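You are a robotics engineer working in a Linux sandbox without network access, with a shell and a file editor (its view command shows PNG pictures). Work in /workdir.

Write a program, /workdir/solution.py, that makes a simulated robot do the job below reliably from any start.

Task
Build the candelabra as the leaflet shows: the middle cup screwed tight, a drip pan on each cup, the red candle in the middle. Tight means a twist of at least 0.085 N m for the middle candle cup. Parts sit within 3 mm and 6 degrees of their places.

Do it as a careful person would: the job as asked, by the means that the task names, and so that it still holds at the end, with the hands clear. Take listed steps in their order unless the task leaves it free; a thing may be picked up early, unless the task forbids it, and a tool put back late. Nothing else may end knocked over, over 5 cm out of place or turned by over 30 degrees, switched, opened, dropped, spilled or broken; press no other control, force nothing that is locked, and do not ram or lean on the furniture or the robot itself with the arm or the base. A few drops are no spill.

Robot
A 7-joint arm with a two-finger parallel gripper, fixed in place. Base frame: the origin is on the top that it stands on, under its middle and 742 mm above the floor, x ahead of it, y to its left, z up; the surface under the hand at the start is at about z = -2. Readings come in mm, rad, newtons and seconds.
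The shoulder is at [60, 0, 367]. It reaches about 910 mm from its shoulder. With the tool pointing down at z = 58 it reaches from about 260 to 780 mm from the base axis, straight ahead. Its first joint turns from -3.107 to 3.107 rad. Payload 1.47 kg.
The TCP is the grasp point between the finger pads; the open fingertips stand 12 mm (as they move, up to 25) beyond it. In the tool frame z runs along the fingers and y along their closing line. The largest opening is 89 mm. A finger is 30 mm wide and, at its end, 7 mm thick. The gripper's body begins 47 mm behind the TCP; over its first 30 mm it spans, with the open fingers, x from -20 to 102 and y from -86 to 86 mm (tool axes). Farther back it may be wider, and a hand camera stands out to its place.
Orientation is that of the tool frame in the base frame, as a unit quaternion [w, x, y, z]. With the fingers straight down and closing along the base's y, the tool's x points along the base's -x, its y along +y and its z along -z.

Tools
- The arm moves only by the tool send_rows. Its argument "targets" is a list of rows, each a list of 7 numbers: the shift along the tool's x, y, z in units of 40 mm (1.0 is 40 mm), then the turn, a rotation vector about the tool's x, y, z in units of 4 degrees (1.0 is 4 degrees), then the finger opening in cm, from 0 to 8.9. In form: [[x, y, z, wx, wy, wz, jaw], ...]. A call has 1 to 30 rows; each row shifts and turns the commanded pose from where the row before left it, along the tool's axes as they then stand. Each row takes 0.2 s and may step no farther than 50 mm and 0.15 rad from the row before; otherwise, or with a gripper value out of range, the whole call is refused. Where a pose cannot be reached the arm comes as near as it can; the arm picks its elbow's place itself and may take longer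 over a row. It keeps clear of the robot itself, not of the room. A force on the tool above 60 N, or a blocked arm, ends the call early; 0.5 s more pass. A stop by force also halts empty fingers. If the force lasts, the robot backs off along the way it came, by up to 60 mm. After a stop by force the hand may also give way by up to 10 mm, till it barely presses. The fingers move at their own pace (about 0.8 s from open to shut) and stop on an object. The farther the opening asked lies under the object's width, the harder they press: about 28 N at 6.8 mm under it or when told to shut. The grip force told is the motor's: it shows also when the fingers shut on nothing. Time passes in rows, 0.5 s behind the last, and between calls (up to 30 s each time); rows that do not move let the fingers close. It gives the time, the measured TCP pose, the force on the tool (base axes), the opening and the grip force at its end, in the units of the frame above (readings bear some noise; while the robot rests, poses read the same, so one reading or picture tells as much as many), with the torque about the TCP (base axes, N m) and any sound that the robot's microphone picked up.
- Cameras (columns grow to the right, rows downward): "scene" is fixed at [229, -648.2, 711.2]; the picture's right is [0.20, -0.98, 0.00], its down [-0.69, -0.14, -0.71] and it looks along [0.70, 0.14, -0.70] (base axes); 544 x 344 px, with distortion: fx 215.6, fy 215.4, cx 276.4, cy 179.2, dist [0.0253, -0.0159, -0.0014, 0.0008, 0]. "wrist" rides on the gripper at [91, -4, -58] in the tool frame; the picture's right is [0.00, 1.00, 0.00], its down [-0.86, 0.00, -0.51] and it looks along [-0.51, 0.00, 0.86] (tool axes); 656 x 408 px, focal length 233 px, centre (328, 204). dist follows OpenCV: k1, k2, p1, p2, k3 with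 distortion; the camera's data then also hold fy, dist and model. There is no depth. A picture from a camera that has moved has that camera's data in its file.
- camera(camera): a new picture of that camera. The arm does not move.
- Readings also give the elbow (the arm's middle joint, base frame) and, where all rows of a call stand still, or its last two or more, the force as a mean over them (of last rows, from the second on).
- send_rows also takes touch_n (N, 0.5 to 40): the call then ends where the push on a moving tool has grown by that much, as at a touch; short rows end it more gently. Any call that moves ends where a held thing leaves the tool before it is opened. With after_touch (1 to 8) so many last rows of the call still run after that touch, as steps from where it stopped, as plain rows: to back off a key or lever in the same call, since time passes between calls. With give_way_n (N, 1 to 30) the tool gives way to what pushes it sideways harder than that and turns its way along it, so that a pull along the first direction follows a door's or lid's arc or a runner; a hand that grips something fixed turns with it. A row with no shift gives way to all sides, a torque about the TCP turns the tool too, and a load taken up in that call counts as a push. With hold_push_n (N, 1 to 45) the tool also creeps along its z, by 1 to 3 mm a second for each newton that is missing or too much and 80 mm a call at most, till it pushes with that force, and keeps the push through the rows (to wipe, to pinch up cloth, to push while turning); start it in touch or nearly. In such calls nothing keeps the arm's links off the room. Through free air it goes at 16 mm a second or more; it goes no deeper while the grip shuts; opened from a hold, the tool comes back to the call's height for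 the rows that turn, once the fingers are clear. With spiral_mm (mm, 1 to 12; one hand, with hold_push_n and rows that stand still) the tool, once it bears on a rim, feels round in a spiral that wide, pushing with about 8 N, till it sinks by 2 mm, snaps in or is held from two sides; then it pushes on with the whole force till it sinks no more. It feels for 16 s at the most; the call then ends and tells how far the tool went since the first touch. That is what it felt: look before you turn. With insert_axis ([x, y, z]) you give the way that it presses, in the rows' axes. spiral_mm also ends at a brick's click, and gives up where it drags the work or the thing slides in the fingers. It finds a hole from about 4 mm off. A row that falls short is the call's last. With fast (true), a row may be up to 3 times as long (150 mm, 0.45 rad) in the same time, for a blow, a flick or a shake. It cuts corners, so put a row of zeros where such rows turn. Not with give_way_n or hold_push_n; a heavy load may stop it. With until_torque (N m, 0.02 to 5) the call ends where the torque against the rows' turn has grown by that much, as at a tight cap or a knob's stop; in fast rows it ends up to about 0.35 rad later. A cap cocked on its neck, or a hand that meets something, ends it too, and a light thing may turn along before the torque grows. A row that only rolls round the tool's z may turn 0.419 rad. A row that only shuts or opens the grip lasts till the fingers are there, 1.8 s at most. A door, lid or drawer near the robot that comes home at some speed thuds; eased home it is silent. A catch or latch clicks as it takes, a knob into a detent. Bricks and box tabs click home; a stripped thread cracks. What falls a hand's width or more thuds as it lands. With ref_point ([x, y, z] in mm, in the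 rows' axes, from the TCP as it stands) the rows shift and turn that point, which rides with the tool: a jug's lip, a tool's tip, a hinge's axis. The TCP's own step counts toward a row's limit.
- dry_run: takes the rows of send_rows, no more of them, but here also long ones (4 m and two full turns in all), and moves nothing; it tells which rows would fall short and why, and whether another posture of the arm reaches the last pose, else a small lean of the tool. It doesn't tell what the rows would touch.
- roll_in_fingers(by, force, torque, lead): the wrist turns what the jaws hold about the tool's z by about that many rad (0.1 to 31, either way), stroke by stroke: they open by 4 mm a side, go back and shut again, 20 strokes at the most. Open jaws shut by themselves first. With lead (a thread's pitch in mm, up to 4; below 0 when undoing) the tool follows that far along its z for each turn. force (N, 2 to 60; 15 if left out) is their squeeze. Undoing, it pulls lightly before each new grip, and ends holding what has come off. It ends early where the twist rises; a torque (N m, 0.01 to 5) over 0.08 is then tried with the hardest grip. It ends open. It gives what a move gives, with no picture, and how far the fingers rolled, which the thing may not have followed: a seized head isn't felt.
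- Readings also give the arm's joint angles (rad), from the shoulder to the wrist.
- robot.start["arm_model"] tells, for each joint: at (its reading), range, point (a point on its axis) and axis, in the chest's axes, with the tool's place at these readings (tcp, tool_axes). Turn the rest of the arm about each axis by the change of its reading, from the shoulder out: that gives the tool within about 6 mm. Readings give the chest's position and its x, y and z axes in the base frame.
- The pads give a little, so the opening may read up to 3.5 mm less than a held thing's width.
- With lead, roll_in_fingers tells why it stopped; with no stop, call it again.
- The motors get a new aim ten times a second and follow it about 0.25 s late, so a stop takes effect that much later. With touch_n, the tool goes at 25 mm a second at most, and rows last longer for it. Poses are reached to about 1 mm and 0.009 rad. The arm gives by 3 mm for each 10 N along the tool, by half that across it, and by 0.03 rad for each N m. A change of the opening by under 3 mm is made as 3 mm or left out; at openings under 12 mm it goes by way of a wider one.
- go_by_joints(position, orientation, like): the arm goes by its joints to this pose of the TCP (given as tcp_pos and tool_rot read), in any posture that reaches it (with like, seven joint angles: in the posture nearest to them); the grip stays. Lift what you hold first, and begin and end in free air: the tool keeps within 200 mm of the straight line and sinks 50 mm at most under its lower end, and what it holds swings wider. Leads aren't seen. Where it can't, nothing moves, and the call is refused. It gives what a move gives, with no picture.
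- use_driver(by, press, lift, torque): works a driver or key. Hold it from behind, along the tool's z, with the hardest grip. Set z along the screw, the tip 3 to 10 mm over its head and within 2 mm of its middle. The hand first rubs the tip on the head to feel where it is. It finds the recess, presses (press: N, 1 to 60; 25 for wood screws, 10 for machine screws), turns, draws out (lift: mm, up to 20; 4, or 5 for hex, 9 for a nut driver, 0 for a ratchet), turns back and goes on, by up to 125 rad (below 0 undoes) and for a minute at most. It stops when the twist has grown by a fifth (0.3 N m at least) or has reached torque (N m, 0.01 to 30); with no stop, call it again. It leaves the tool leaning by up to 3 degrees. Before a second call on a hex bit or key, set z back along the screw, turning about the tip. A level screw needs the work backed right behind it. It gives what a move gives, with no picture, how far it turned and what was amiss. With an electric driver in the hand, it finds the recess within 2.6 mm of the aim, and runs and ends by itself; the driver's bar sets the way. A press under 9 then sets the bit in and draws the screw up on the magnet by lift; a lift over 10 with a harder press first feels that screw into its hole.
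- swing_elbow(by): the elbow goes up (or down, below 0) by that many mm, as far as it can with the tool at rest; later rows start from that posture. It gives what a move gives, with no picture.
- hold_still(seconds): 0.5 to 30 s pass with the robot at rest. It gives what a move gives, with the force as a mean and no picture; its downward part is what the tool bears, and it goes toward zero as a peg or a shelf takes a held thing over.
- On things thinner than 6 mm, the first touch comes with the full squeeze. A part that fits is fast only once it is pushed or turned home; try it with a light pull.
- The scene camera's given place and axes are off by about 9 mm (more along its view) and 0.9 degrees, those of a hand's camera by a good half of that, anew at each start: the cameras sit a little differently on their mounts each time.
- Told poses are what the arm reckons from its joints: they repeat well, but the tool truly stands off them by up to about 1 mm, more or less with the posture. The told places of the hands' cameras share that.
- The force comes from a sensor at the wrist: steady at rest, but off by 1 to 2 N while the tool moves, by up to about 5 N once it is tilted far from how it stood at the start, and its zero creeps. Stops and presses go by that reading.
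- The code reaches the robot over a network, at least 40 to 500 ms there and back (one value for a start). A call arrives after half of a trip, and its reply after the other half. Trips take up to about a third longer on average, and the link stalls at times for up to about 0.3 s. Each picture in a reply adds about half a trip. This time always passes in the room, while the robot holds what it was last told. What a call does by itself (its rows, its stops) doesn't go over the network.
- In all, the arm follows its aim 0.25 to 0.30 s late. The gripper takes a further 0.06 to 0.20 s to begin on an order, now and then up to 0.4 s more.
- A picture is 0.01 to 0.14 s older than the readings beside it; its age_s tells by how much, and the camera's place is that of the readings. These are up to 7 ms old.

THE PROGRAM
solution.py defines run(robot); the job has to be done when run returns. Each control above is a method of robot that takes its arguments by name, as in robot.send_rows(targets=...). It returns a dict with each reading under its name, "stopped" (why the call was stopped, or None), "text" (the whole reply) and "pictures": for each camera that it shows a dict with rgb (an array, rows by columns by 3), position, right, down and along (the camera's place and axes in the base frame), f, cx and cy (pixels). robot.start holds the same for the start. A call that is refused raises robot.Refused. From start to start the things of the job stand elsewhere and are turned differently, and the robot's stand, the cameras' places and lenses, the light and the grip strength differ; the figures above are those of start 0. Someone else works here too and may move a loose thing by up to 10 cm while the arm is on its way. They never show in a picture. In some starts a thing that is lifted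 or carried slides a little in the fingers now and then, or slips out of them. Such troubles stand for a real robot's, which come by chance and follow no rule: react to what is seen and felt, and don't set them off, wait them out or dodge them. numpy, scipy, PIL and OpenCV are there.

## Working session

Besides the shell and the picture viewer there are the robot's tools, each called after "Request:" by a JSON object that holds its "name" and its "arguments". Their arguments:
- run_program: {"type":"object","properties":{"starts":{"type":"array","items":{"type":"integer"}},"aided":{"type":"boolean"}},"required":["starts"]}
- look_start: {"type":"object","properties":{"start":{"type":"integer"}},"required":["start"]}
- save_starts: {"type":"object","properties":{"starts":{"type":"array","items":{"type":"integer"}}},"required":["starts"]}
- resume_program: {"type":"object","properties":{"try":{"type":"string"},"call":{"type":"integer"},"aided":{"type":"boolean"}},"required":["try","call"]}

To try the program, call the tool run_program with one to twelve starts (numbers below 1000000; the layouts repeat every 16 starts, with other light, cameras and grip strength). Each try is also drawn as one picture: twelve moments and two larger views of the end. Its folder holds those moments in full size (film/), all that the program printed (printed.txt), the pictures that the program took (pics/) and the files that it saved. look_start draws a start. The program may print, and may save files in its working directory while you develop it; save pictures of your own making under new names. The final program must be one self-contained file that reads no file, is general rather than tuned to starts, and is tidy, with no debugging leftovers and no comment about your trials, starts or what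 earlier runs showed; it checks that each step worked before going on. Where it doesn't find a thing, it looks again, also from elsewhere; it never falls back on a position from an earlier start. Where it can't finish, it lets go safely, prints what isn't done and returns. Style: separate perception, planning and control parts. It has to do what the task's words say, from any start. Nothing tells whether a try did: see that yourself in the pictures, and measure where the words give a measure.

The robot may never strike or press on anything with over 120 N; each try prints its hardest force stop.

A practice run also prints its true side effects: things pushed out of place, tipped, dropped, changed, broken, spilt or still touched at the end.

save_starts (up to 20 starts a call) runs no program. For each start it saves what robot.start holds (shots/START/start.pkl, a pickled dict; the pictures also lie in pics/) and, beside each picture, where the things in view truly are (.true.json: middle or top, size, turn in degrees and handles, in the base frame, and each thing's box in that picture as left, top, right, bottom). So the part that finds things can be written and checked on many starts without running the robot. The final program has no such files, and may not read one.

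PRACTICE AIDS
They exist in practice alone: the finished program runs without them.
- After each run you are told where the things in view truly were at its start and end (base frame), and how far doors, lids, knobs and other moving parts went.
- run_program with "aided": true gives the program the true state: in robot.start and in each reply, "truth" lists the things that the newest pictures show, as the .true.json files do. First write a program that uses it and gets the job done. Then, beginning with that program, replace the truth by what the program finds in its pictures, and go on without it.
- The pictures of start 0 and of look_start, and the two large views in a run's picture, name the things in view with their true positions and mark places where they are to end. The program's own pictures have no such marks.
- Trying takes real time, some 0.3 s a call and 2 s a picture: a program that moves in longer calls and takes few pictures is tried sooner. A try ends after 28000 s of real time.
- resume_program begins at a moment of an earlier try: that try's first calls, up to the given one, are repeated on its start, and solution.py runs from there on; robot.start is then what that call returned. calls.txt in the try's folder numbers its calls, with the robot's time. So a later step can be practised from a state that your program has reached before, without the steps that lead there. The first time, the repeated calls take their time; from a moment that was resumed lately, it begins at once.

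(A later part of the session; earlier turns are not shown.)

```bash
cd /workdir && cat src/34_search.py src/52_observer.py
```

```text
class Volume:
    """The colours on which the views agree, at the points of a grid over the table."""

    def __init__(self, views, centre, half, heights, cell, screens=(), picture=lambda view: view.colours):
        across = np.arange(-half, half + 1, cell)
        self.cell = cell
        self.points = grid(centre[0] + across, centre[1] + across, heights).reshape(len(across), len(across), -1, 3)
        flat = self.points.reshape(-1, 3)
        moments = np.zeros((3, len(flat), picture(views[0]).shape[2]), np.float32)
        count = np.zeros(len(flat))
        for view in views:
            pixels = view.project(flat)
            seen = np.flatnonzero(sample(view.uncovered(screens), pixels))
            values = sample(picture(view), pixels[seen])
            weight = (400 / np.maximum(norm(flat[seen] - view.eye, axis=1, keepdims=True), 300)) ** 3
            count[seen] += 1
            for power in range(3):
                moments[power, seen] += weight * values ** power
        mean, mean_square = moments[1:] / (moments[0] + 1e-6) * (count >= 2)[:, None]
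        shape = self.points.shape[:3] + (-1,)
        self.mean = mean.reshape(shape)
        self.agreed = np.maximum(mean - 0.7 * np.sqrt(np.maximum(mean_square - mean ** 2, 0)), 0).reshape(shape)

    def blobs(self, values, inner, outer):
        """How much the values stand out from those round them, at these two sizes."""
        near, far = (ndimage.gaussian_filter(values, (s / self.cell, s / self.cell, 0), mode="nearest")
                     for s in (inner, outer))
        return near - far

    def peaks(self, values, least, apart):
        """The points where the values peak, the highest first."""
        top, level = values.max(2), values.argmax(2)
        rows, columns = np.nonzero((top > least) & (top == ndimage.maximum_filter(top, int(2 * apart / self.cell) | 1)))
        order = np.argsort(-top[rows, columns])
        return self.points[rows, columns, level[rows, columns]][order]


def best_views(views, point, count, screens=()):
    """Near views that show the point from different sides."""
    usable = [view for view in views
              if view.frames(view.project(point), 12) and not view.hidden(point[None], [*screens, *view.hand], -3)[0]]
    chosen = []

    def merit(view):
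        novelty = min([0.6] + [angle_between(view.eye - point, other.eye - point) for other in chosen])
        return np.sqrt(novelty + 0.02) / norm(view.eye - point)

    while usable and len(chosen) < count:
        chosen.append(max(usable, key=merit))
        usable.remove(chosen[-1])
    return chosen


def likeliest(bodies, views, others, least):
    """The body with the most evidence in the views, if they bear out enough of it."""
    judged = [(Agreement(body, views, others), body) for body in bodies]
    judged = [(agreement.evidence, body) for agreement, body in judged if agreement.share > least]
    return max(judged, key=lambda pair: pair[0])[1] if judged else None


def leaflet_faces(pose, across, views):
    """Each view's picture of a leaflet's face at this pose, and where the view shows that face."""
    points = apply(pose, across[:, None, None] * Y + np.arange(25, 240, 2.5)[:, None] * (Z - LEAFLET_LEAN * X))
    for view in views:
        pixels = view.project(points)
        seen = (dot(unit(view.eye - points), pose[:3, 0] + LEAFLET_LEAN * Z) > 0.25) & (sample(view.clear, pixels) > 0)
        if seen.any():
            yield np.log(sample(view.image, pixels)[..., 2] + 20), seen


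def print_agreement(pose, views):
    """From 0 to 1: how well the views agree on the print of a leaflet at this pose."""
    total = energy = count = 0
    for light, seen in leaflet_faces(pose, np.arange(-200, 201, 2.5), views):
        detail = seen * np.tanh(20 * (cv2.GaussianBlur(light, (0, 0), 1) - cv2.GaussianBlur(light, (0, 0), 3)))
        total, energy, count = total + detail, energy + detail ** 2, count + seen
    return np.sum(total ** 2 - energy) / (np.sum((count - 1) * energy) + 500)


def leaflet_between_sides(pose, views):
    """The leaflet in this plane, sized and centred by its two side edges."""
    across = np.arange(-450, 451, 2.5)
    steps, count = 0, 50
    for light, seen in leaflet_faces(pose, across, views):
        steps = steps + abs((seen * np.tanh(30 * np.gradient(light, axis=0))).sum(1))
        count = count + seen.sum(1)
    sides = ndimage.gaussian_filter1d(steps / count, 1)
    widths = across - across[:, None]
    merit = np.where(abs(widths / LEAFLET_WIDTH - 1.05) < 0.15, sides + sides[:, None] + 0.001 * widths, 0)
    left, right = np.unravel_index(merit.argmax(), merit.shape)
    middle = (across[left] + across[right]) / 2
    return Body(LEAFLET, pose @ shift(middle * Y), (widths[left, right] + 12) / LEAFLET_WIDTH)


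def find_leaflets(points, views):
    """The leaflets, as sloping planes among the features that stand above the table."""
    points = points[(points[:, 2] > 30) & (points[:, 2] < LEAFLET_TOP) & (norm(points, axis=1) < 1200)]
    points = points[np.unique((points // 6).astype(int), axis=0, return_index=True)[1]]
    yaws = rad(np.arange(0, 360, 0.5))
    leaflets = []
    while len(points) > 8:
        offsets = (heading(yaws) + LEAFLET_LEAN * Z) @ points.T
        votes = np.array([np.bincount((row + 1500.5).astype(int), minlength=3000) for row in offsets], np.float32)
        best, cell = np.unravel_index(cv2.GaussianBlur(votes, (13, 1), 2).argmax(), votes.shape)
        on_plane = abs(offsets[best] - cell + 1500) < 5
        if on_plane.sum() < 8:
            break
        along = np.median(dot(points[on_plane], heading(yaws[best] + np.pi / 2)))
        pose = turn(yaws[best] * Z) @ shift([cell - 1500, along, 0])
        points = points[~on_plane]
        if print_agreement(pose, views) > 0.33:
            for nudge in (turn(0.02 * Z), shift(2 * X), turn(0.01 * Z), shift(X), turn(0.005 * Z)):
                pose = max((pose, pose @ nudge, pose @ inverse(nudge)), key=lambda p: print_agreement(p, views))
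            if print_agreement(pose, views) > 0.5:
                leaflets.append(leaflet_between_sides(pose, views))
                points = points[leaflets[-1].distance(points) > 25]
    return leaflets


def dark_discs(views, centre, half, height, screens):
    """Places on the table that are dark over about the foot's width, and not beyond."""
    volume = Volume(views, centre, half, [height + FOOT_RIM], 5, screens)
    radius = 5 * norm(grid(*[np.arange(-17, 18)] * 2), axis=1).reshape(35, 35)
    inner, ring = radius < 55, (radius > 70) & (radius < 85)
    response = cv2.filter2D(volume.mean[:, :, 0, DARK], -1, inner / inner.sum() - ring / ring.sum())
    return volume.peaks(response[..., None], 0.3, 50)[:4] - FOOT_RIM * Z


def find_foot(views, screens):
    """The foot, and with it the table's height and the kit's scale."""
    for spot in dark_discs(views, (400, 0), 750, 0, screens):
        near = best_views(views, spot + 60 * Z, 6, screens)
        foot = fit(Body(FOOT, shift(spot)), near, leeway(15, 0, 0.1), screens, (10, 6, 4, 2, 1.5))
        if len(near) > 1 and abs(foot.position[2]) < 25 and 0.8 < foot.scale < 1.3:
            if Agreement(foot, near, screens).share > 0.55:
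                return foot
    return None


def refine_foot(foot, views, others):
    """The foot with the turn of its square stem, from close views."""
    foot = fit(foot, views, leeway(3, 0, 0.02), others)
    stem = Shape("stem", FOOT.solids[1:])
    tries = [fit(Body(stem, foot.pose @ turn(rad(yaw) * Z), foot.scale), views, leeway((0.3, 0.3, 0), (0, 0, 20)),
                 others, (3, 2, 1.5, 1.5)) for yaw in range(0, 90, 15)]
    stem = max(tries, key=lambda body: Agreement(body, views, others, 0.5).share)
    return fit(foot.at(stem.pose), views, leeway(1, (0, 0, 2), 0.01), others, (1.5, 1.5))


def table_colour_round(foot, views):
    ring = foot.point(90 * heading(np.linspace(0, 2 * np.pi, 60)))
    return np.median(np.vstack([sample(view.image, view.project(ring))[sample(view.clear, view.project(ring)) > 0]
                                for view in views]), 0)


def find_rack(views, foot, screens):
    """The wooden rack, by its row of dark holes."""
    holes = foot.scale * RACK_HOLES
    volume = Volume(views, foot.position, 400, [foot.position[2] + holes[0, 2]], 2.5, screens, lambda v: v.image)
    pits = np.clip(volume.blobs(-np.log(volume.mean[..., 0] + 20), 2.5, 5)[..., 0], -0.1, 0.1).astype(np.float32)
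    yaws = rad(np.arange(0, 180, 2))
    rows = np.zeros(pits.shape + (len(yaws),), np.float32)
    for (index, yaw), place in itertools.product(enumerate(yaws), range(-3, 4)):
        step = np.round(place * holes[2, 1] * heading(yaw + np.pi / 2)[:2] / volume.cell).astype(int)
        moved = np.roll(pits, step, (0, 1))
        rows[..., index] += moved if place % 2 else -abs(moved)
    racks = []
    for spot in volume.peaks(rows.max(2, keepdims=True), 0.1, 15)[:5]:
        row, column, _ = np.round((spot - volume.points[0, 0, 0]) / volume.cell).astype(int)
        near = best_views(views, spot, 4, screens)
        for yaw in yaws[rows[row, column].argmax()] + np.array([0, np.pi]):
            rack = Body(RACK, shift([*spot[:2], foot.position[2]]) @ turn(yaw * Z), foot.scale)
            racks.append(fit(rack, near, leeway((5, 5, 0), (0, 0, 3)), screens, (3, 1.5)))
    return likeliest(racks, views, screens, 0.3)


class Identifier:
    """Works out which part, lying how, makes a coloured spot."""

    def __init__(self, views, foot, screens):
        self.views, self.screens = views, screens
        self.table, self.scale = foot.position[2], foot.scale
        self.masks = {view: view.uncovered([foot, *screens]) for view in views}
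        self.random = np.random.default_rng(0)

    def colour_scores(self, shape, poses, views):
        """For each pose: how well the pictures' colours suit the shape there, and it keeps above the table."""
        scores, lowest = [], np.inf
        for solid in (s for s in shape.solids if s.colour is not None):
            points = solid.surface(4.0)
            points = points[np.linspace(0, len(points) - 1, 41).astype(int)]
            points = apply_each(poses, self.scale * apply(solid.pose, points))
            lowest = np.minimum(lowest, points[..., 2].min(1))
            for view in views:
                pixels = view.project(points)
                in_sight = sample(self.masks[view], pixels)
                scores.append(np.where(in_sight, view.colour_at(pixels, solid.colour), 0.4).mean(1))
        return np.mean(scores, 0) - 0.02 * np.maximum(self.table - 2 - lowest, 0)

    def climb(self, shape, poses, spot, views, freedom):
        """The best of the poses after some random improvement, and its score."""
        poses = poses[np.argsort(-self.colour_scores(shape, poses, views))[:6]]
        for size in (1, 1, 0.5, 0.5):
            steps = self.random.normal(size=(2, 20 * len(poses), 3)) * size
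            steps[:, :len(poses)] = 0
            moves = shift(spot + steps[0] * [3, 3, 3 * freedom]) @ turn(0.1 * steps[1] * [freedom, freedom, 1])
            tries = moves @ shift(-spot) @ np.tile(poses, (20, 1, 1))
            scores = self.colour_scores(shape, tries, views).reshape(20, -1)
            poses = tries.reshape(20, -1, 4, 4)[scores.argmax(0), np.arange(len(poses))]
        return poses[scores.max(0).argmax()], scores.max()

    def guesses(self, shape, spot, views, unusual):
        """Bodies to start fitting from: in the shape's rests, or else in any pose at all."""
        first = shape.solids[0]
        anchor = shift(-self.scale * apply(first.pose, (first.low + first.high) / 2))
        if unusual:
            rotations = Rotation.random(2500 if shape is ARM else 200, random_state=self.random)
            families = np.split(shift(spot) @ frame(rotations.as_matrix()) @ anchor, 2)
        else:
            families = []
            for rest in shape.rests:
                lift = self.table - Body(shape, rest @ anchor, self.scale).surface[:, 2].min()
                if abs(lift + 8 - spot[2]) < 20 + shape.height / 2:
                    yaws = turn(np.outer(rad(np.arange(0, 360, 1.5)), Z))
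                    offsets = self.random.uniform(-1, 1, (len(yaws), 3)) * [1, 1, 0] * max(2 * first.high[0] - 24, 4)
                    families.append(shift([*spot[:2], lift] + offsets) @ yaws @ rest @ anchor)
        for family in families:
            pose, score = self.climb(shape, family, spot, views, float(unusual))
            body = Body(shape, pose, self.scale)
            yield score, body
            if shape is not ARM and (unusual or abs(body.axis[2]) < 0.9):
                yield score, body.at(turned_about(pose, np.pi * (pose[:3, 0] if unusual else Z), body.middle))

    def supported(self, body, others):
        lowest = body.surface[:, 2].min() - self.table
        return lowest > -5 and min([lowest - 3] + [other.distance(body.surface).min() for other in others]) < 5

    def identify(self, spot, shapes, others):
        views = best_views(self.views, spot, 4, self.screens)
        if len(views) < 2:
            return None
        others = [*self.screens, *(b for b in others if norm(b.middle - spot) < b.radius + 120)]
        least = 0.55 if shapes[0] in CANDLES else 0.65
        judged = []
        for unusual, enough in ((False, least + 0.12), (True, least)):
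            guesses = [guess for shape in shapes for guess in self.guesses(shape, spot, views[:3], unusual)]
            bar = max([0.3] + [0.6 * score for score, _ in guesses])
            for body in (body for score, body in guesses if score > bar):
                around = list(others)
                if body.shape in CANDLES and body.axis[2] > 0.97:
                    around.append(Body(SLEEVE, shift([*body.position[:2], self.table]), self.scale))
                prior = leeway(5, 10) if unusual or body.shape is ARM else leeway((5, 5, 3), (2, 2, 15))
                for reaches in ((5, 3.5), (2.5, 1.5)):
                    body = turned_to_sockets(body, views) if body.shape is HUB else body
                    body = fit(body, views, prior, around, reaches)
                agreement = Agreement(body, views, around)
                if agreement.share > least and self.supported(body, around):
                    merit = (agreement.share - least + 0.05 * (1 - unusual)) * agreement.seen
                    judged.append((merit, agreement.share, body))
            _, share, body = max(judged, key=lambda entry: entry[0], default=(0, 0, None))
            if share > enough:
                return body
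        return None


def turned_to_sockets(hub, views):
    """The hub turned about its axis so that its sockets lie on the dark spots of its top."""
    poses = hub.pose @ turn(np.outer(rad(np.arange(-45, 45, 2)), Z))
    sockets = apply_each(poses, hub.scale * np.vstack([apply(s, grid([-2, 2], [-2, 2], [0])) for s in SOCKETS]))
    light = sum(np.log(sample(view.image, view.project(sockets))[..., 0] + 10).mean(1) for view in views)
    return hub.at(poses[light.argmin()])


def coloured_spots(views, centre, half, foot, screens):
    """Places where something of a part's size and colour is, each with the parts that it could be."""
    volume = Volume(views, centre, half, foot.position[2] + np.arange(8, 110, 8), 5, screens)
    for colour, shapes in ((GREEN, [GREEN_CANDLE]), (RED, [RED_CANDLE]), (WARM, [HUB, COLUMN, COLLAR, PAN, CUP, ARM])):
        for spot in volume.peaks(volume.blobs(volume.agreed[..., colour], 10, 25), 0.09, 20)[:30]:
            yield spot, shapes


def find_block(candles, views, foot, screens):
    """The block in which these upright candles stand."""
    blocks = []
    feet = np.array([[*candle.middle[:2], foot.position[2]] for candle in candles])
    for a, b in itertools.combinations(feet, 2):
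        for hole in BLOCK_HOLES:
            block = Body(BLOCK, shift(a) @ turn(yaw_of(b - a) * Z) @ shift(-foot.scale * hole[0] * X), foot.scale)
            filled = (cKDTree(block.point(BLOCK_HOLES)).query(feet)[0] < 9).sum()
            blocks.append((filled + norm(b - a) / 1000, block))
    most = max([2] + [filled for filled, _ in blocks])
    return likeliest([block for filled, block in blocks if filled == most], views, [*screens, *candles], 0)


def enclosure(points):
    """An upright prism round a cloud of points."""
    points = (points[:, None] + grid(*[(-6, 6)] * 3)).reshape(-1, 3)
    outline = cv2.convexHull(points[:, :2].astype(np.float32))[:, 0]
    return Body(Shape("clutter", [Prism(outline, 2 * points[:, 2].max(), None, turn(-np.pi / 2 * X))]))


def find_clutter(views, foot, screens, known):
    """The strongly coloured things that are no parts of the kit."""
    volume = Volume(views, foot.position, 650, foot.position[2] + np.arange(10, 101, 10), 10, screens)
    solid = volume.agreed[..., WARM:].max(-1) > 0.55
    points = volume.points[solid]
    solid[solid] = cKDTree(np.vstack([body.surface[:, :2] for body in known])).query(points[:, :2])[0] > 15
    labels, count = ndimage.label(solid, np.ones((3, 3, 3)))
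    clouds = (volume.points[labels == label + 1] for label in range(count))
    return [enclosure(cloud) for cloud in clouds if len(cloud) > 60]
class Observer:
    """Takes the camera to where it is needed and keeps the scene up to date."""

    SURVEY_HEIGHT = 400.0

    def __init__(self, arm):
        self.arm, self.planner, self.scene = arm, arm.planner, arm.planner.scene
        self.kinematics, self.calibration = arm.kinematics, arm.calibration
        self.table_colour = None
        self.survey_views, self.hints = [], []

    def view(self):
        """A picture from where the arm stands; it also shows how a held part sits."""
        view, hold = self.arm.view(), self.arm.hold
        if self.table_colour is not None:
            view.set_table_colour(self.table_colour)
        if hold:
            hold.follow(view, self.scene.near(view.tool[:3, 3]))
            view.hand.append(hold.body(view.tool))
        return view

    def look(self, point, earlier=(), nearest=170):
        """A view of the point from another side than these, past the fingers and what they hold."""
        arm, eyes = self.arm, [view.eye for view in earlier]
        sight = self.calibration.mount @ turn(rad(18 if arm.hold else 8 if arm.opening < 80 else 0) * X)
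        arm.travel(self.planner.viewpoints(point, sight, arm.balls, arm.joints, eyes, nearest))
        return self.view()

    def look_round(self, point, count, nearest):
        views = []
        for _ in range(count):
            views.append(self.look(point, views, nearest))
        return views

    def rise(self):
        """Takes the hand up above all things on the table, and away from the robot's own column."""
        position = self.arm.tool[:3, 3]
        outward = max(330 - self.kinematics.radius(position), 0) * heading(self.kinematics.azimuth(position))
        up = max(self.SURVEY_HEIGHT - position[2], 0) * Z
        self.arm.move_by(0.2 * outward + 0.3 * up, 30)
        self.arm.move_by(0.8 * outward + 0.7 * up, 30)

    def ring(self, radius, lean, azimuths, rolls):
        """Views from high above the table, on an arc round the robot."""
        views = []
        for azimuth, roll in zip(rad(azimuths), itertools.cycle(rad(rolls))):
            position = self.kinematics.shoulder * [1, 1, 0] + radius * heading(azimuth) + self.SURVEY_HEIGHT * Z
            pose = shift(position) @ leaning(azimuth, rad(lean), roll)
            if not self.arm.swing_to(self.kinematics.solve(pose[None])[0][0]):
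                break
            views.append(self.view())
        return views

    def overview(self, azimuths):
        return self.ring(420, 8, azimuths, (-15, 15)) + self.ring(630, 28, azimuths[::-1], (50, -50))

    def survey(self):
        """Finds the foot, the parts and all that is in the way."""
        scene, views = self.scene, self.survey_views
        self.rise()
        for azimuths in (np.linspace(-60, 80, 6), np.linspace(-110, 110, 8), np.linspace(-160, 160, 9)):
            views += self.overview(azimuths)
            self.calibration.solve(views)
            scene.screens = [STAND, *find_leaflets(self.calibration.feature_points(views), views)]
            scene.foot = find_foot(views, scene.screens)
            if scene.foot:
                break
        else:
            raise Impasse("the foot is nowhere to be seen")
        self.table_colour = table_colour_round(scene.foot, views)
        for view in views:
            view.set_table_colour(self.table_colour)
        scene.rack = find_rack(views, scene.foot, scene.screens)
        self.hints = scene.search(views, scene.foot.position, 500)
        scene.clutter = find_clutter(views, scene.foot, scene.screens, scene.bodies(scene.screens))
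        scene.mark_tabletop()

    def find_work(self):
        for nearest in (360, 440):
            if self.scene.find_work(self.look_round(self.scene.foot.position, 3, nearest)):
                return
        raise Setback("the candelabra is no longer to be found")

    def watch_work(self, height, count, nearest=170):
        """So many close views of the candelabra that all show it in the same place."""
        for _ in range(4):
            views = []
            while len(views) < count and (not views or self.scene.follow_work(views[-1:])):
                views.append(self.look(self.scene.foot.point(height * Z), views, nearest))
            if len(views) == count and self.scene.follow_work(views[-1:]):
                return views
            self.find_work()
        raise Setback("the candelabra does not stay in place")

    def measure_work(self):
        """Measures the candelabra in close views, which at first also sharpen the calibration."""
        views = self.watch_work(0.8 * STEM_TOP, 6, 160)
        if self.survey_views:
            self.calibration.solve(self.survey_views + views)
            self.survey_views = []
        self.scene.measure_work(views)

    def inspect(self, part):
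        """The part as two close views show it."""
        place, views = part.middle, []
        for prior in (leeway((5, 5, 1), 2), leeway(3, 5)):
            views.append(self.look(part.middle, views))
            part = self.scene.update(part, views, prior)
            if not part:
                raise Setback("a part is not where it was", place)
        return part

    def review(self, place):
        """Looks at what has changed round this place."""
        scene = self.scene
        views = self.look_round(np.r_[place[:2], scene.table + 20], 4, 280)
        if scene.follow_work(views):
            scene.forget_moved(views)
            scene.search(views, place, 260)
            scene.adopt_seated()

    def search(self):
        """Looks for missing parts: closely at a spot that could not be made out, or else all over the table again."""
        scene = self.scene
        self.hints = [spot for spot in self.hints if not scene.explains(spot)]
        if self.hints:
            spot = self.hints[0]
            self.hints = [other for other in self.hints[:8] if norm(other - spot) > 100]
            self.review(spot)
            return
        self.arm.climb(self.SURVEY_HEIGHT - 50)
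        middle = np.degrees(self.kinematics.azimuth(scene.foot.position)) + self.planner.random.uniform(-12, 12)
        views = self.overview(middle + np.linspace(-80, 80, 7))
        if scene.follow_work(views):
            scene.forget_moved(views)
            self.hints = scene.search(views, scene.foot.position, 650)

    def confirm(self, seat):
        """Checks from two or more sides that a part sits in its seat; if it does not, it counts as loose again."""
        scene, views = self.scene, []
        place = scene.mounted[seat].middle
        while len(views) < 4:
            views.append(self.look(place, views))
            if not (scene.follow_work(views[-1:]) and scene.follow_seat(seat, views)):
                return
            part = scene.part_over(seat, views) if len(views) > 1 else None
            if part and scene.misfit(seat, part) < 0.6 + 0.15 * len(views):
                scene.mounted[seat] = part
                scene.unchecked.remove(seat)
                return
        scene.dismount(seat, part)
        raise Setback(f"the {seat.name} does not sit in its place", None if part else place)

    def inspect_work(self):
        """Looks the candelabra over, and notes the pans and candles that need a closer look."""
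        scene, views = self.scene, self.watch_work(STUD_TOP, 4, 260)
        for seat in [seat for seat in scene.mounted if seat.shape in (PAN, *CANDLES)]:
            part = scene.follow_seat(seat, views) and scene.part_over(seat, views)
            if not part or scene.misfit(seat, part) > 1.2:
                scene.unchecked.append(seat)
```

```bash
cd /workdir && cat src/36_scene.py src/56_builder.py; cat dev/t39.py dev/rp.py
```

```text
class Scene:
    """What is known about the things on the table."""

    def __init__(self):
        self.screens, self.clutter, self.loose = [STAND], [], []
        self.foot = self.rack = self.block = self.tabletop = None
        self.mounted, self.unchecked = {}, []
        self.work_lost = self.work_measured = False

    @property
    def table(self):
        return self.foot.position[2] if self.foot else 0.0

    @property
    def work(self):
        """The candelabra as far as it is built."""
        return compound("candelabra", [self.foot, *self.mounted.values()], self.foot.pose)

    @property
    def skyline(self):
        """The height of the tallest thing that could be shifted about."""
        return self.work.surface[:, 2].max()

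    def bodies(self, without=()):
        known = [*self.screens, self.foot, self.rack, self.block, *self.mounted.values(), *self.loose]
        return [body for body in known if body and body not in without]

    def obstacles(self, without=()):
        return self.bodies(without) + self.clutter

    def near(self, point, without=()):
        """The bodies that may hide something at this point."""
        return [body for body in self.bodies(without) if norm(body.middle - point) < body.radius + 130]

    def mark_tabletop(self):
        """Takes the area between the robot and the things on the table to be table."""
        things = [body for body in (self.foot, self.rack, self.block) if body]
        corners = [body.point(grid(*zip(*body.shape.bounds)) * 0.7) for body in things]
        self.tabletop = Delaunay(np.vstack([ORIGIN, *corners, *[body.middle for body in self.loose]])[:, :2])

    def on_table(self, points):
        return self.tabletop.find_simplex(points[:, :2]) >= 0

    def seat_pose(self, seat):
        carrier = self.mounted.get(seat.carrier, self.foot)
        return carrier.pose @ frame(seat.place[:3, :3], self.foot.scale * seat.place[:3, 3])

    def lying(self, shape):
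        return [body for body in self.loose if body.shape is shape]

    def missing(self):
        """The shapes of which fewer lie about than are still needed."""
        needed = Counter(seat.shape for seat in SEATS if seat not in self.mounted)
        return list(needed - Counter(body.shape for body in self.loose))

    def move_work(self, pose):
        change = pose @ inverse(self.foot.pose)
        self.foot = self.foot.at(pose)
        self.mounted = {seat: body.at(change @ body.pose) for seat, body in self.mounted.items()}

    def measure_work(self, views):
        """Takes up how the foot's stem is turned or, once that is covered, how the bare arms hang."""
        if len(self.mounted) < 2:
            self.foot = refine_foot(self.foot, views, list(self.mounted.values()))
            self.loose = [Body(body.shape, body.pose, self.foot.scale) for body in self.loose]
        carriers = [seat.carrier for seat in self.mounted]
        for seat, part in self.mounted.items():
            if seat.shape is ARM and seat not in carriers:
                self.mounted[seat] = self.part_over(seat, views) or part
        self.work_measured = True

    def follow_seat(self, seat, views):
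        """Takes up small shifts of the candelabra and of the part that has the seat; false if they are gone."""
        if not self.follow_work(views):
            return False
        if seat.carrier:
            carrier = self.mounted[seat.carrier]
            rocks = seat.carrier.shape is HUB and len(views) > 1
            prior = leeway(1, 1) if rocks else leeway((1, 1, 0.1), (0.2, 0.2, 1))
            self.mounted[seat.carrier] = fit(carrier, views, prior, self.near(carrier.middle, [carrier]), (3, 1.5))
        return True

    def part_over(self, seat, views, freedom=2.0):
        """The part that was put into the seat, where the views show it: in the seat or above it; else None."""
        part = self.mounted.get(seat) or Body(seat.shape, self.seat_pose(seat), self.foot.scale)
        others, prior = self.near(part.middle, [part]), leeway((freedom, freedom, 2), freedom)
        tries = [fit(part.at(shift(height * Z) @ part.pose), views, prior, others, (4, 2, 1.5, 1.5))
                 for height in np.arange(0, seat.gates[0] + 3, 5)]
        return likeliest(tries, views, others, 0.45)

    def misfit(self, seat, part):
        """How far a part is from its seat, where 1 is four fifths of what the task allows."""
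        seated = part.at(self.seat_pose(seat))
        return max(norm(part.middle - seated.middle) / 2.4, angle_between(part.axis, seated.axis) / rad(4.8))

    def distance_from_arms(self, points):
        """How far the points are, seen from above, from where the arms are or will be."""
        arms = [Body(ARM, self.seat_pose(seat), self.foot.scale) for seat in SEATS if seat.shape is ARM]
        return cKDTree(np.vstack([arm.surface[:, :2] for arm in arms])).query(points[..., :2])[0]

    def open_seats(self):
        return next((seats for step in STEPS if (seats := [seat for seat in step if seat not in self.mounted])), [])

    def follow_work(self, views):
        """Takes up a small shift of the candelabra; false if it is no longer where it was."""
        others = self.near(self.foot.middle, [self.foot, *self.mounted.values()])
        turning = 3 if len(self.mounted) > 1 else 0.3
        work = fit(self.work, views, leeway((3, 3, 0), (0, 0, turning)), others, (5, 2.5, 1.5), self.foot.position)
        agreement = Agreement(work, views, others, 1.5)
        if agreement.share > 0.5:
            self.move_work(work.pose)
        self.work_lost = agreement.share <= 0.5 and agreement.seen >= 30
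        return not self.work_lost

    def find_work(self, views):
        """Finds the candelabra again after it was moved."""
        work, tries = self.work, []
        for spot in dark_discs(views, self.foot.position, 260, self.table, self.screens):
            near = best_views(views, spot + 60 * Z, 3, self.screens)
            for yaw in rad(np.arange(0, 360, 15 if len(self.mounted) > 1 else 360)):
                guess = work.at(frame(work.pose[:3, :3], spot) @ turn(yaw * Z))
                tries.append(fit(guess, near, leeway((10, 10, 0), (0, 0, 10)), self.screens, (8, 4, 2, 1.5), spot))
        work = likeliest(tries, views, self.screens, 0.5)
        if work:
            self.move_work(work.pose)
            self.work_lost = self.work_measured = False
        return work is not None

    def refitted(self, body, views, prior):
        """The body as these views show it; None if it is not there."""
        others = self.near(body.middle, [body])
        fitted = fit(body, views, prior, others, (6, 3, 1.5, 1.5))
        return fitted if Agreement(fitted, views, others, 1.3).share > 0.55 else None

    def replace(self, old, new):
        self.loose = [body for body in self.loose if body is not old] + [new] * (new is not None)
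        return new

    def update(self, part, views, prior):
        return self.replace(part, self.refitted(part, views, prior))

    def still_there(self, body, views):
        """False if the views show that the body is no longer where it was."""
        close = [view for view in views
                 if view.frames(view.project(body.middle), 15) and norm(view.eye - body.middle) < 420]
        agreement = Agreement(body, close, self.near(body.middle, [body]), 2.5)
        return agreement.seen < 40 or agreement.share > 0.45

    def forget_moved(self, views):
        self.loose = [body for body in self.loose if self.still_there(body, views)]

    def dismount(self, seat, part):
        """The seat is empty again and its part, if seen, loose; so is a candle that stands in the way of a pan."""
        later = [other for other in self.mounted
                 if seat.shape is PAN and other.shape in CANDLES and other.carrier is seat.carrier]
        self.loose += [self.mounted.pop(other) for other in later] + [part] * (part is not None)
        del self.mounted[seat]
        self.unchecked = [other for other in self.unchecked if other in self.mounted]

    def adopt_seated(self):
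        """A loose part that is found to sit in its seat counts as mounted."""
        for seat, part in itertools.product(self.open_seats(), self.loose):
            if part.shape is seat.shape is not CUP and self.misfit(seat, part) < 1:
                self.mounted[seat] = part
                self.unchecked.append(seat)
                self.replace(part, None)

    def search(self, views, centre, half):
        """Adds the missing parts that the views show; returns the spots that stay unexplained."""
        identifier = Identifier(views, self.foot, self.screens)
        unexplained = []
        for spot, shapes in coloured_spots(views, centre, half, self.foot, self.screens):
            if set(shapes) & set(self.missing()) and not self.explains(spot):
                body = identifier.identify(spot, shapes, self.bodies(self.screens))
                if body and not self.explains(body.middle):
                    self.loose.append(body)
                else:
                    unexplained.append(spot)
        standing = [body for body in self.loose if body.shape in CANDLES and body.axis[2] > 0.97]
        if not self.block or sum(self.block.distance(candle.position[None])[0] > 0 for candle in standing) > 1:
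            self.block = find_block(standing, views, self.foot, self.screens) or self.block
        return [spot for spot in unexplained if not self.explains(spot)]

    def explains(self, spot):
        column = spot - np.outer([0, 10, 20], Z)
        return any(body.distance(column).min() < 12 for body in [*self.loose, *self.mounted.values()])
class Builder:
    """Decides what is to be done next, until the candelabra is built."""

    PATIENCE = 45
    INSPECTED_BEFORE = [step for step in STEPS if step[0].shape in CANDLES] + [[]]

    def __init__(self, robot):
        kinematics = Kinematics(robot.start)
        self.scene = Scene()
        self.planner = Planner(kinematics, self.scene)
        self.arm = Manipulator(robot, self.planner, Calibration(kinematics))
        self.observer = Observer(self.arm)
        self.handler = Handler(self.observer)
        self.doubts, self.fetches, self.insertions_left = [], 0, 0
        self.clearings, self.inspected, self.reported = Counter(), False, set()

    def fetch(self, parts, seats):
        """Takes one of the parts, the most hemmed in first, to put it into one of the seats or else aside."""
        parts, latest = sorted(parts, key=self.planner.room_beside_arms), self.handler.last_put_down
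        part = latest if latest in parts else parts[self.fetches // 2 % len(parts)]
        self.fetches, self.inspected = self.fetches + 1, False
        part = self.observer.inspect(part)
        part = self.scene.replace(part, self.planner.squared_up(part))
        pick = self.planner.choose_pick(part, seats, self.fetches)
        if not pick:
            raise Setback(f"there is no way to take the {part.shape.name}")
        self.insertions_left = 3 if pick.goals.seats else 0
        self.handler.grasp(part, pick)

    def deliver(self, seats):
        """Puts the held part into a seat or, failing that, down on the table."""
        self.insertions_left -= 1
        ready = self.insertions_left >= 0 and self.arm.hold.certain and self.arm.held.shape is seats[0].shape
        if not (ready and self.handler.insert(seats)):
            self.handler.put_down()

    def advance(self):
        """Does the next thing that is due; false if there is none."""
        scene, observer, seats = self.scene, self.observer, self.scene.open_seats()
        if scene.work_lost:
            observer.find_work()
        elif self.doubts:
            observer.review(self.doubts.pop())
        elif scene.unchecked:
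            observer.confirm(scene.unchecked[0])
        elif not (self.inspected or self.arm.hold) and seats in self.INSPECTED_BEFORE:
            observer.inspect_work()
            self.inspected = True
        elif not seats:
            return False
        elif not scene.work_measured:
            observer.measure_work()
        elif self.arm.hold:
            self.deliver(seats)
        elif scene.missing() and observer.hints or not scene.lying(seats[0].shape):
            observer.search()
        elif self.clearings[seats[0].shape] < 8 and (in_the_way := self.planner.under_arms(seats[0].shape)):
            self.clearings[seats[0].shape] += 1
            self.fetch(in_the_way, [])
            self.fetches = 0
        else:
            self.fetch(scene.lying(seats[0].shape), seats)
        return True

    def attempt(self, step):
        """Takes a step and returns its result; after a setback, says so, notes where to look and returns true."""
        try:
            return step()
        except (Setback, self.arm.robot.Refused) as setback:
            if str(setback) not in self.reported:
                print(f"Trying again: {setback}.")
            self.reported.add(str(setback))
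            if (place := getattr(setback, "place", None)) is not None:
                self.doubts.append(place)
            return True

    def build(self):
        self.observer.survey()
        most, idle = 0, 0
        while self.attempt(self.advance):
            idle += 1
            if len(self.scene.mounted) > most and not self.scene.unchecked:
                most, idle, self.fetches, self.reported = len(self.scene.mounted), 0, 0, set()
            if idle > self.PATIENCE:
                raise Impasse("too many tries have failed")

    def withdraw(self):
        """Sets down what the hand still holds and takes the hand clear."""
        for _ in range(4):
            if self.arm.hold:
                self.attempt(self.handler.put_down)
        self.attempt(lambda: self.arm.climb(self.scene.skyline + 120))


def run(robot):
    builder = Builder(robot)
    try:
        builder.build()
        print("The candelabra is built, and each part was seen to sit in its place.")
    except Exception as trouble:
        undone = [seat.name for seat in SEATS if seat not in builder.scene.mounted or seat in builder.scene.unchecked]
        print(f"Stopped: {trouble}. Not done: {', '.join(undone) or 'the last inspection'}.")
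    if builder.scene.foot:
        builder.withdraw()
from rp import *
R=Replay('032_start53');S=R.built([1098,1101,1104,1108]);V=[R.view(n) for n in (1129,1134,1138,1142)]
dump((S,V,R.place),'/tmp/s53.pkl')
I=Identifier(V,S.foot,S.screens)
for spot,shapes in coloured_spots(V,R.place,260,S.foot,S.screens):
    if PAN in shapes: print(spot,S.explains(spot),'' if S.explains(spot) else show(I.identify(spot,shapes,S.bodies(S.screens))))
sheet([whole(v,S.bodies(S.screens)) for v in V[:2]]+[cv2.cvtColor((255*v.colours[...,WARM]).astype(np.uint8),8) for v in V[:2]],2)
from tools import *
import json,glob
lib.log=lambda *a:0
class Replay:
    """Rebuilds views and a scene from a run's own pictures."""
    def __init__(s,run):
        s.run=run;st=start(int(run.split('start')[1]));s.K=Kinematics(st);s.cal=Calibration(s.K)
        s.nums=sorted(int(os.path.basename(f).split('_')[0]) for f in glob.glob(f'/workdir/runs/{run}/pics/*_wrist.png'))
        s.cal.told_mounts=[inverse(told_tool(s.first()))@s.raw(0).told]
    def first(s): return pickle.load(open(f"/workdir/shots/{s.run.split('start')[1]}/start.pkl",'rb'))
    def raw(s,n,opening=88.8):
        f=f'/workdir/runs/{s.run}/pics/{n:03d}_wrist';j=json.load(open(f+'.json'));j['rgb']=cv2.imread(f+'.png')[:,:,::-1].copy();return View(j,None,opening)
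    def view(s,n,opening=62):
        v=s.raw(n,opening);v.number=n;v.joints=s.K.solve((v.told@inverse(s.cal.told_mount))[None])[0][0];s.cal.place(v)
        if hasattr(s,'colour'): v.set_table_colour(s.colour)
        return v
    def survey(s):
        c=f'/tmp/rp_{s.run}.pkl'
        if os.path.exists(c): s.cal.errors,s.colour,S=undump(c);return S
        V=[s.view(n,88.8) for n in s.nums[1:19]];s.cal.solve(V);V=V[:12];S=Scene()
        S.screens=[STAND,*find_leaflets(s.cal.feature_points(V),V)];S.foot=find_foot(V,S.screens);s.colour=table_colour_round(S.foot,V)
        for v in V: v.set_table_colour(s.colour)
        S.rack=find_rack(V,S.foot,S.screens);S.search(V,S.foot.position,500);S.clutter=find_clutter(V,S.foot,S.screens,S.bodies(S.screens));S.mark_tabletop()
        dump((s.cal.errors,s.colour,S),c);return S
    def built(s,nums,steps=6):
        S=s.survey()
        for seat in [x for st in STEPS[:steps] for x in st]:
            S.mounted[seat]=Body(seat.shape,S.seat_pose(seat),S.foot.scale);S.loose=[b for b in S.loose if b.shape is not seat.shape]
        V=[s.view(n) for n in nums];print('found',S.find_work(V),S.foot.position)
        for seat in STEPS[5]:
            if not S.part_over(seat,V): S.dismount(seat,None);print('missing',seat.name,S.seat_pose(seat)[:3,3]);s.place=S.seat_pose(seat)[:3,3]
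        return S
```

```bash
cd /workdir && cat src/54_handler.py src/50_manipulator.py
```

```text
def ring_of_nudges(radius, count):
    """Sideways shifts all round, those along the part's x axis first."""
    return list(shift(radius * heading(np.array(sorted(wrap(np.arange(count) * 2 * np.pi / count), key=abs)))))


class Handler:
    """The things that the hand does with a part."""

    LIGHT, GENTLE, FIRM, SNAGGED = 1.5, 2.8, 6.0, 11.0
    SQUEEZE = 9.0
    SHIFTS = ring_of_nudges(1.2, 6) + ring_of_nudges(2.5, 8)
    TWISTS = list(turn(np.outer(rad([3, -3, 6, -6, 9, -9]), Z)))
    WIGGLES = [*turn(rad(2) * np.array([Y, -Y, X, -X, Z, -Z])), *ring_of_nudges(0.8, 4)]

    def __init__(self, observer):
        self.observer, self.arm = observer, observer.arm
        self.planner, self.scene = observer.planner, observer.scene
        self.last_put_down = None

    def grasp(self, part, pick):
        """Takes the part and lifts it clear."""
        arm, scene = self.arm, self.scene
        tool, manner = pick.pose @ pick.grasp, pick.manner
        way = open_way(tool, manner.way, manner.lengthwise)
        width = part.scale * pick.grip.width
        arm.set_jaw(width + manner.room)
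        arm.travel_to(tool, way)
        try:
            for share in (0.5, 0):
                if not scene.still_there(part, [self.observer.view()]):
                    raise Setback(f"the {part.shape.name} was moved", part.middle)
                if not arm.move(shift(share * way) @ tool, 4, touch_n=arm.GUARD):
                    raise Setback("the hand met something", part.middle)
            arm.set_jaw(width - self.SQUEEZE)
            if not -4 < arm.opening - width < 3:
                arm.set_jaw(width + manner.room)
                raise Setback(f"the fingers missed the {part.shape.name}", part.middle)
        except Setback:
            self.planner.shunned.append(tool)
            arm.move(shift(way) @ tool, 10)
            raise
        scene.replace(part, None)
        arm.hold = Hold(part.at(inverse(arm.tool) @ pick.pose), pick.grip)
        if not arm.move_by(manner.way, 4, touch_n=self.SNAGGED):
            self.planner.shunned.append(tool)
            arm.move(tool, 4, touch_n=2 * self.SNAGGED)
            self.release(scene.replace(None, part), width, Planner.HOVER)
            raise Setback(f"the {part.shape.name} does not come free", part.middle)
        self.observer.view()

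    def release(self, part, width, height):
        """Opens the fingers and takes them off a part that they hold at this width."""
        self.arm.hold = None
        self.arm.set_jaw(width + FINGER_ROOM)
        self.arm.move_by(self.planner.way_off(part, self.arm.tool, width, height), 10)

    def height_over(self, pose):
        return self.arm.held.position[2] - pose[2, 3]

    def hover(self, pose, height, most_lean):
        """Brings the held part to this height over a pose, unless it was seen to lean by more than so much."""
        arm, name = self.arm, self.arm.held.shape.name
        tool = shift(height * Z) @ arm.tool_for(pose)
        if gap(tool, arm.tool)[1] > rad(22) or angle_between(arm.held.axis, pose[:3, 2]) > most_lean:
            raise Setback(f"the {name} has turned in the fingers")
        if not arm.move(tool, 5, touch_n=self.GENTLE):
            raise Setback(f"the {name} met something above its place", pose[:3, 3])

    def lower(self, pose, gates, force, below=10):
        """Lowers the held part to a pose, slowly near these heights, until it bears; returns its height."""
        heights = [self.height_over(pose)]
        while heights[-1] > -below:
            clear = min(abs(heights[-1] - gate + 1) for gate in [*gates, 0])
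            heights.append(heights[-1] - np.clip((clear - 3) / 2, 0.6, 3))
        self.arm.follow(shift(np.outer(heights, Z)) @ self.arm.tool_for(pose), touch_n=force)
        return self.height_over(pose)

    def put_down(self):
        """Sets the held part down at a free place on the table."""
        arm = self.arm
        pose = self.planner.resting_place(arm.hold, arm.tool, arm.joints)
        if pose is None:
            raise Setback(f"there is no room to put the {arm.held.shape.name} down")
        arm.travel_to(arm.tool_for(pose), Planner.HOVER * Z)
        self.observer.view()
        self.hover(pose, Planner.HOVER - 5, rad(12))
        height = self.lower(pose, [], self.LIGHT, 20)
        if height < -19 or height > 8 and arm.hold.certain:
            self.planner.shunned.append(arm.tool_for(pose))
            arm.move(shift(Planner.HOVER * Z) @ arm.tool_for(pose))
            raise Setback("the part did not come to bear on the table", pose[:3, 3])
        self.last_put_down = self.scene.replace(None, arm.held)
        self.release(arm.held, arm.hold.width, Planner.HOVER)

    def line_up(self, seat, spin, height):
        """Looks at the seat and at the held part, and brings the part to this height over it; returns its goal."""
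        if not self.scene.follow_seat(seat, [self.observer.view()]):
            raise Setback("the candelabra is not where it was")
        if not self.arm.hold.certain:
            raise Setback(f"the {seat.shape.name} cannot be made out between the fingers")
        pose = self.scene.seat_pose(seat) @ spin
        self.hover(pose, height, rad(5))
        return pose

    def slide_on(self, pose, gates, home):
        """Lowers the part until it is home or on a rim; where it binds, gives way to the side and wiggles it.

        An arm is pushed but gently until its tenon is well inside the socket, or it would swivel in the fingers.
        """
        hanging, delicate = self.arm.force, self.arm.held.shape is ARM
        allowed = (0, 2, 4) if delicate else (1, 3, 7)
        height, pushes = self.lower(pose, gates, self.LIGHT), 0
        for wiggle in [np.eye(4)] * 3 + self.WIGGLES:
            on_rim, shallow = any(abs(height - gates - 1) < 2.1), any(abs(height - gates + 1.5) < 4.6)
            if height < home or pushes >= allowed[0 if on_rim else 1 if shallow else 2]:
                break
            sideways = (self.arm.force - hanging) * [1, 1, 0]
            pose = shift(0.6 * unit(sideways) * (norm(sideways) > 0.9)) @ pose
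            force = self.GENTLE if shallow and delicate else self.FIRM
            before, height = height, self.lower(pose @ wiggle, gates, force)
            pushes = pushes + 1 if before - height < 3 else 0
        return height

    def feel_in(self, seat, spin):
        """Lowers the held part into its seat; where it catches on a rim, lifts it and tries again close by."""
        arm, gates = self.arm, self.scene.foot.scale * np.array(seat.gates)
        height, home = gates[0], gates[0] - 4 if seat.shape is CUP else 1.8
        unseen_slide = 5.0 * (seat.shape in CANDLES)
        self.line_up(seat, spin, height + 10)
        for nudge in [np.eye(4)] * 2 + self.TWISTS * (seat.shape is HUB) + self.SHIFTS:
            pose = self.line_up(seat, spin @ nudge, height + 3)
            height = self.slide_on(pose, gates, home)
            if height < home + unseen_slide:
                in_place = self.scene.follow_work([self.observer.view()])
                if not (in_place and arm.hold.certain and -9 < self.height_over(pose) < home + unseen_slide + 1.5):
                    raise Setback(f"the {seat.shape.name} does not bear on its seat")
                return
            gates += 0.5 * (height + 0.3 - gates) * (abs(height - gates - 1) < 2.1)
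            height = min(gates[gates > height - 1], default=height)
            arm.move_by((height + 3 - self.height_over(pose)) * Z, 5)
        raise Setback(f"the {seat.name} does not go in")

    def tighten(self, width):
        """Turns the cup on degree by degree, measuring the twist at rest.

        True once that is far above what is asked, or has long stayed above it, as when the foot turns along.
        """
        arm, twists = self.arm, np.zeros(36)
        arm.rest()
        slack = arm.twist
        arm.set_jaw(width - self.SQUEEZE)
        for step in range(len(twists)):
            arm.twist_by(rad(1))
            twists[step] = arm.twist - slack
            if tight := twists[step] >= 2.5 * TIGHT or (twists >= 1.15 * TIGHT).sum() >= 18:
                break
        arm.set_jaw(width + FINGER_ROOM)
        return tight

    def screwed_home(self, seat, to_go):
        """Whether the cup is down on the collar, by a look and by the way that the turns made leave to go."""
        scene, views = self.scene, [self.observer.view()]
        scene.follow_work(views)
        cup = scene.part_over(seat, views, 0.5)
        scene.work_lost = True
        return (scene.misfit(seat, cup) if cup else 1.5) < (2 if to_go < 2.5 else 1)

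    def screw(self, seat):
        """Runs the held cup down its thread and tightens it. If it does not come home, it is taken off again."""
        arm, scene = self.arm, self.scene
        hold, lead, to_go = arm.hold, scene.foot.scale * THREAD_PITCH, self.height_over(scene.seat_pose(seat))
        scene.work_lost = True
        for _ in range(6):
            advance, stop = arm.roll(lead, 1.25 * TIGHT)
            arm.set_jaw(hold.width + FINGER_ROOM)
            to_go -= advance
            if (stop or to_go < 0) and self.tighten(hold.width):
                if self.screwed_home(seat, to_go):
                    return
                break
        for _ in range(5):
            if "come off" in arm.roll(-lead, 5 * TIGHT)[1]:
                arm.set_jaw(hold.width - self.SQUEEZE)
                arm.hold = hold
                raise Setback("the middle cup did not screw home")
            arm.set_jaw(hold.width + FINGER_ROOM)
        raise Impasse("the middle cup can neither be screwed home nor taken off again")

    def insert(self, seats):
        """Puts the held part into one of the seats and lets go; false if none of them can be reached.

        A part that does not go in is lifted off again, unless it sticks fast; then it is left there to be looked at.
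        """
        arm, scene, goals = self.arm, self.scene, self.planner.seat_goals(seats)
        cost, goal, spin = self.planner.placing(arm.hold, goals, arm.joints)
        if not np.isfinite(cost):
            return False
        seat, hold = seats[goal], arm.hold
        arm.travel_to(arm.tool_for(scene.seat_pose(seat) @ spin), goals.height * Z)
        above = arm.aim
        try:
            self.feel_in(seat, spin)
            if seat.shape is CUP:
                self.screw(seat)
        except Setback:
            self.planner.shunned.append(stuck := arm.aim)
            if arm.move_by((above - stuck)[2, 3] * Z, 5, touch_n=self.SNAGGED) or not arm.hold:
                raise
            arm.move(stuck, 4, touch_n=2 * self.SNAGGED)
            if seat.shape is CUP:
                self.screw(seat)
        part = hold.part.at(scene.seat_pose(seat) @ spin)
        self.release(part, hold.width, goals.height)
        scene.mounted[seat] = part
        if seat.shape is not CUP:
            scene.unchecked.append(seat)
        return True
# =====================================================================================
# Control
# =====================================================================================

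class Setback(Exception):
    """A step did not work; it may on another try, after another look at this place."""

    def __init__(self, message, place=None):
        super().__init__(message)
        self.place = place


class Impasse(Exception):
    """The job cannot be finished."""


class Manipulator:
    """Moves the arm and the fingers, in true poses, and knows what they hold."""

    GUARD = 4.0

    def __init__(self, robot, planner, calibration):
        self.robot, self.planner, self.calibration = robot, planner, calibration
        self.kinematics = planner.kinematics
        self.jaw, self.hold = 89.0, None
        self.take(robot.start)

    def take(self, reading, aim=None):
        """Takes in a reading; true if the move ran to its end."""
        self.reading = reading
        self.joints, self.opening = np.array(reading["joint angles"]), reading["gripper_width"]
        self.force, self.twist = np.array(reading["ft_force"]), reading["torque"][2]
        self.told = told_tool(reading)
        self.told_aim = aim if aim is not None and np.less(gap(aim, self.told), (4, 0.03)).all() else self.told
        if self.hold and self.opening < self.hold.width - 5:
            name, self.hold = self.hold.part.shape.name, None
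            raise Setback(f"the {name} left the fingers", self.told[:3, 3])
        return not reading.get("stopped")

    @property
    def correction(self):
        return self.calibration.correction(self.joints[None])[0]

    @property
    def tool(self):
        return self.correction @ self.told

    @property
    def aim(self):
        return self.correction @ self.told_aim

    @property
    def held(self):
        return self.hold.body(self.tool)

    @property
    def balls(self):
        hand = hand_balls(round(self.opening))
        return np.vstack([hand, body_balls(self.hold.part)]) if self.hold else hand

    def tool_for(self, pose):
        """Where the tool has to be for the held part to have this pose."""
        return pose @ inverse(self.hold.part.pose)

    def send(self, poses, **options):
        """Sends told poses as rows; after a stop the aim is the point of their line that the tool got to."""
        line = np.concatenate([[self.told_aim], poses])
        steps = inverse(line[:-1]) @ poses
        rows = np.c_[steps[:, :3, 3] / 40, np.degrees(rotvec_of(steps)) / 4, np.full(len(steps), self.jaw / 10)]
        reading = self.robot.send_rows(targets=rows.tolist(), **options)
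        if not reading.get("stopped"):
            return self.take(reading, poses[-1]) and gap(poses[-1], self.told)[0] < 4
        passed = np.concatenate([line_path(a, b, 0.25) for a, b in zip(line, poses)])
        return self.take(reading, passed[norm(passed[:, :3, 3] - reading["tcp_pos"], axis=1).argmin()])

    def follow(self, poses, **options):
        """Goes through the poses, one in each row; false if it was stopped on the way."""
        poses = inverse(self.correction) @ poses
        return all(self.send(poses[first:first + 30], **options) for first in range(0, len(poses), 30))

    def move(self, pose, step=15.0, **options):
        return self.follow(line_path(self.aim, pose, step), **options)

    def move_by(self, offset, step=15.0, **options):
        return self.move(shift(offset) @ self.aim, step, **options)

    def rest(self):
        """Lets the tool settle; it then stands within half a step of the controller from its aim."""
        reading = self.robot.hold_still(seconds=0.5)
        lag = inverse(told_tool(reading)) @ self.told_aim
        lag = shift(lag[:3, 3].clip(-0.5, 0.5)) @ turn(rotvec_of(lag).clip(-0.0045, 0.0045))
        self.take(reading, told_tool(reading) @ lag)

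    def set_jaw(self, opening):
        self.jaw = float(np.clip(opening, 0, 89))
        self.follow(self.aim[None])

    def twist_by(self, angle):
        """Turns the tool about its own axis."""
        self.follow(self.aim @ turn(np.outer(np.linspace(0, angle, 2 + int(abs(angle) / 0.13))[1:], Z)))

    def roll(self, lead, torque):
        """Turns what is between the fingers along a thread (back, with a negative lead); an open hand first winds up.

        Returns how far along the thread that should have taken it, and why it was stopped, if it was.
        """
        if not self.hold:
            self.twist_by(-np.sign(lead) - self.joints[6])
        self.hold = None
        reading = self.robot.roll_in_fingers(by=15 if lead > 0 else -15, force=20, torque=torque, lead=float(lead))
        self.take(reading)
        return reading["fingers rolled"] * lead / (2 * np.pi), reading["stopped"] or ""

    def swing_leg(self, posture, halvings=2):
        """One leg of a swing. If the robot refuses it, it is halved, and at last followed gently by rows."""
        pose = self.kinematics.forward(posture[None])[0]
        x, y, z, w = Rotation.from_matrix(pose[:3, :3]).as_quat().tolist()
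        try:
            reading = self.robot.go_by_joints(position=pose[:3, 3].tolist(), orientation=[w, x, y, z],
                                              like=posture.tolist())
        except self.robot.Refused:
            if halvings:
                return all(self.swing_leg(end, halvings - 1) for end in ((self.joints + posture) / 2, posture))
            poses = self.kinematics.forward(self.kinematics.between(self.joints, posture))
            return self.follow(poses, touch_n=2 * self.GUARD)
        return self.take(reading)

    def swing_to(self, joints):
        """Goes straight through joint space; false if it was stopped."""
        legs = int(np.ceil(abs(joints - self.joints)[:4].max() / 1.1 + 1e-9))
        return all(self.swing_leg(posture) for posture in np.linspace(self.joints, joints, legs + 1)[1:])

    def travel(self, postures):
        """Goes to the first of these postures to which there is a way: briskly above all things, then gently down."""
        space, floor = self.planner.space(), self.planner.scene.skyline
        for goal in postures[:6]:
            if route := space.route(self.joints, goal, self.balls, floor):
                break
        else:
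            raise Setback("there is no free way for the arm")
        if not all(self.swing_to(posture) for posture in route if posture is not self.joints):
            raise Setback("the arm was stopped on its way", self.told[:3, 3])
        if route[1] is not goal:
            above, descent = self.aim, self.kinematics.forward(self.kinematics.between(route[1], goal)[1:])
            if not self.follow(descent, touch_n=self.GUARD):
                self.planner.shunned.append(self.kinematics.forward(goal[None])[0])
                self.move(above)
                raise Setback("the hand met something", above[:3, 3])

    def climb(self, level):
        """Takes the whole hand up above this level."""
        posture = self.planner.space().climb(self.joints, self.balls, level)
        if posture is None or not self.swing_to(posture):
            self.move_by(max(level + 30 - self.tool[2, 3], 0) * Z, 10, touch_n=2 * self.GUARD)

    def travel_to(self, pose, way):
        """Goes to the far end of a straight way that leads away from this pose."""
        near, _ = self.kinematics.solve(pose[None])
        far, reached = self.kinematics.solve(shift(way) @ pose[None], near)
        try:
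            self.travel(far[reached])
        except Setback:
            self.planner.shunned.append(pose)
            raise

    def view(self):
        self.rest()
        view = View(self.robot.camera(camera="wrist")["pictures"]["wrist"], self.joints, self.opening)
        self.calibration.told_mounts.append(inverse(self.told) @ view.told)
        self.calibration.place(view)
        return view
```

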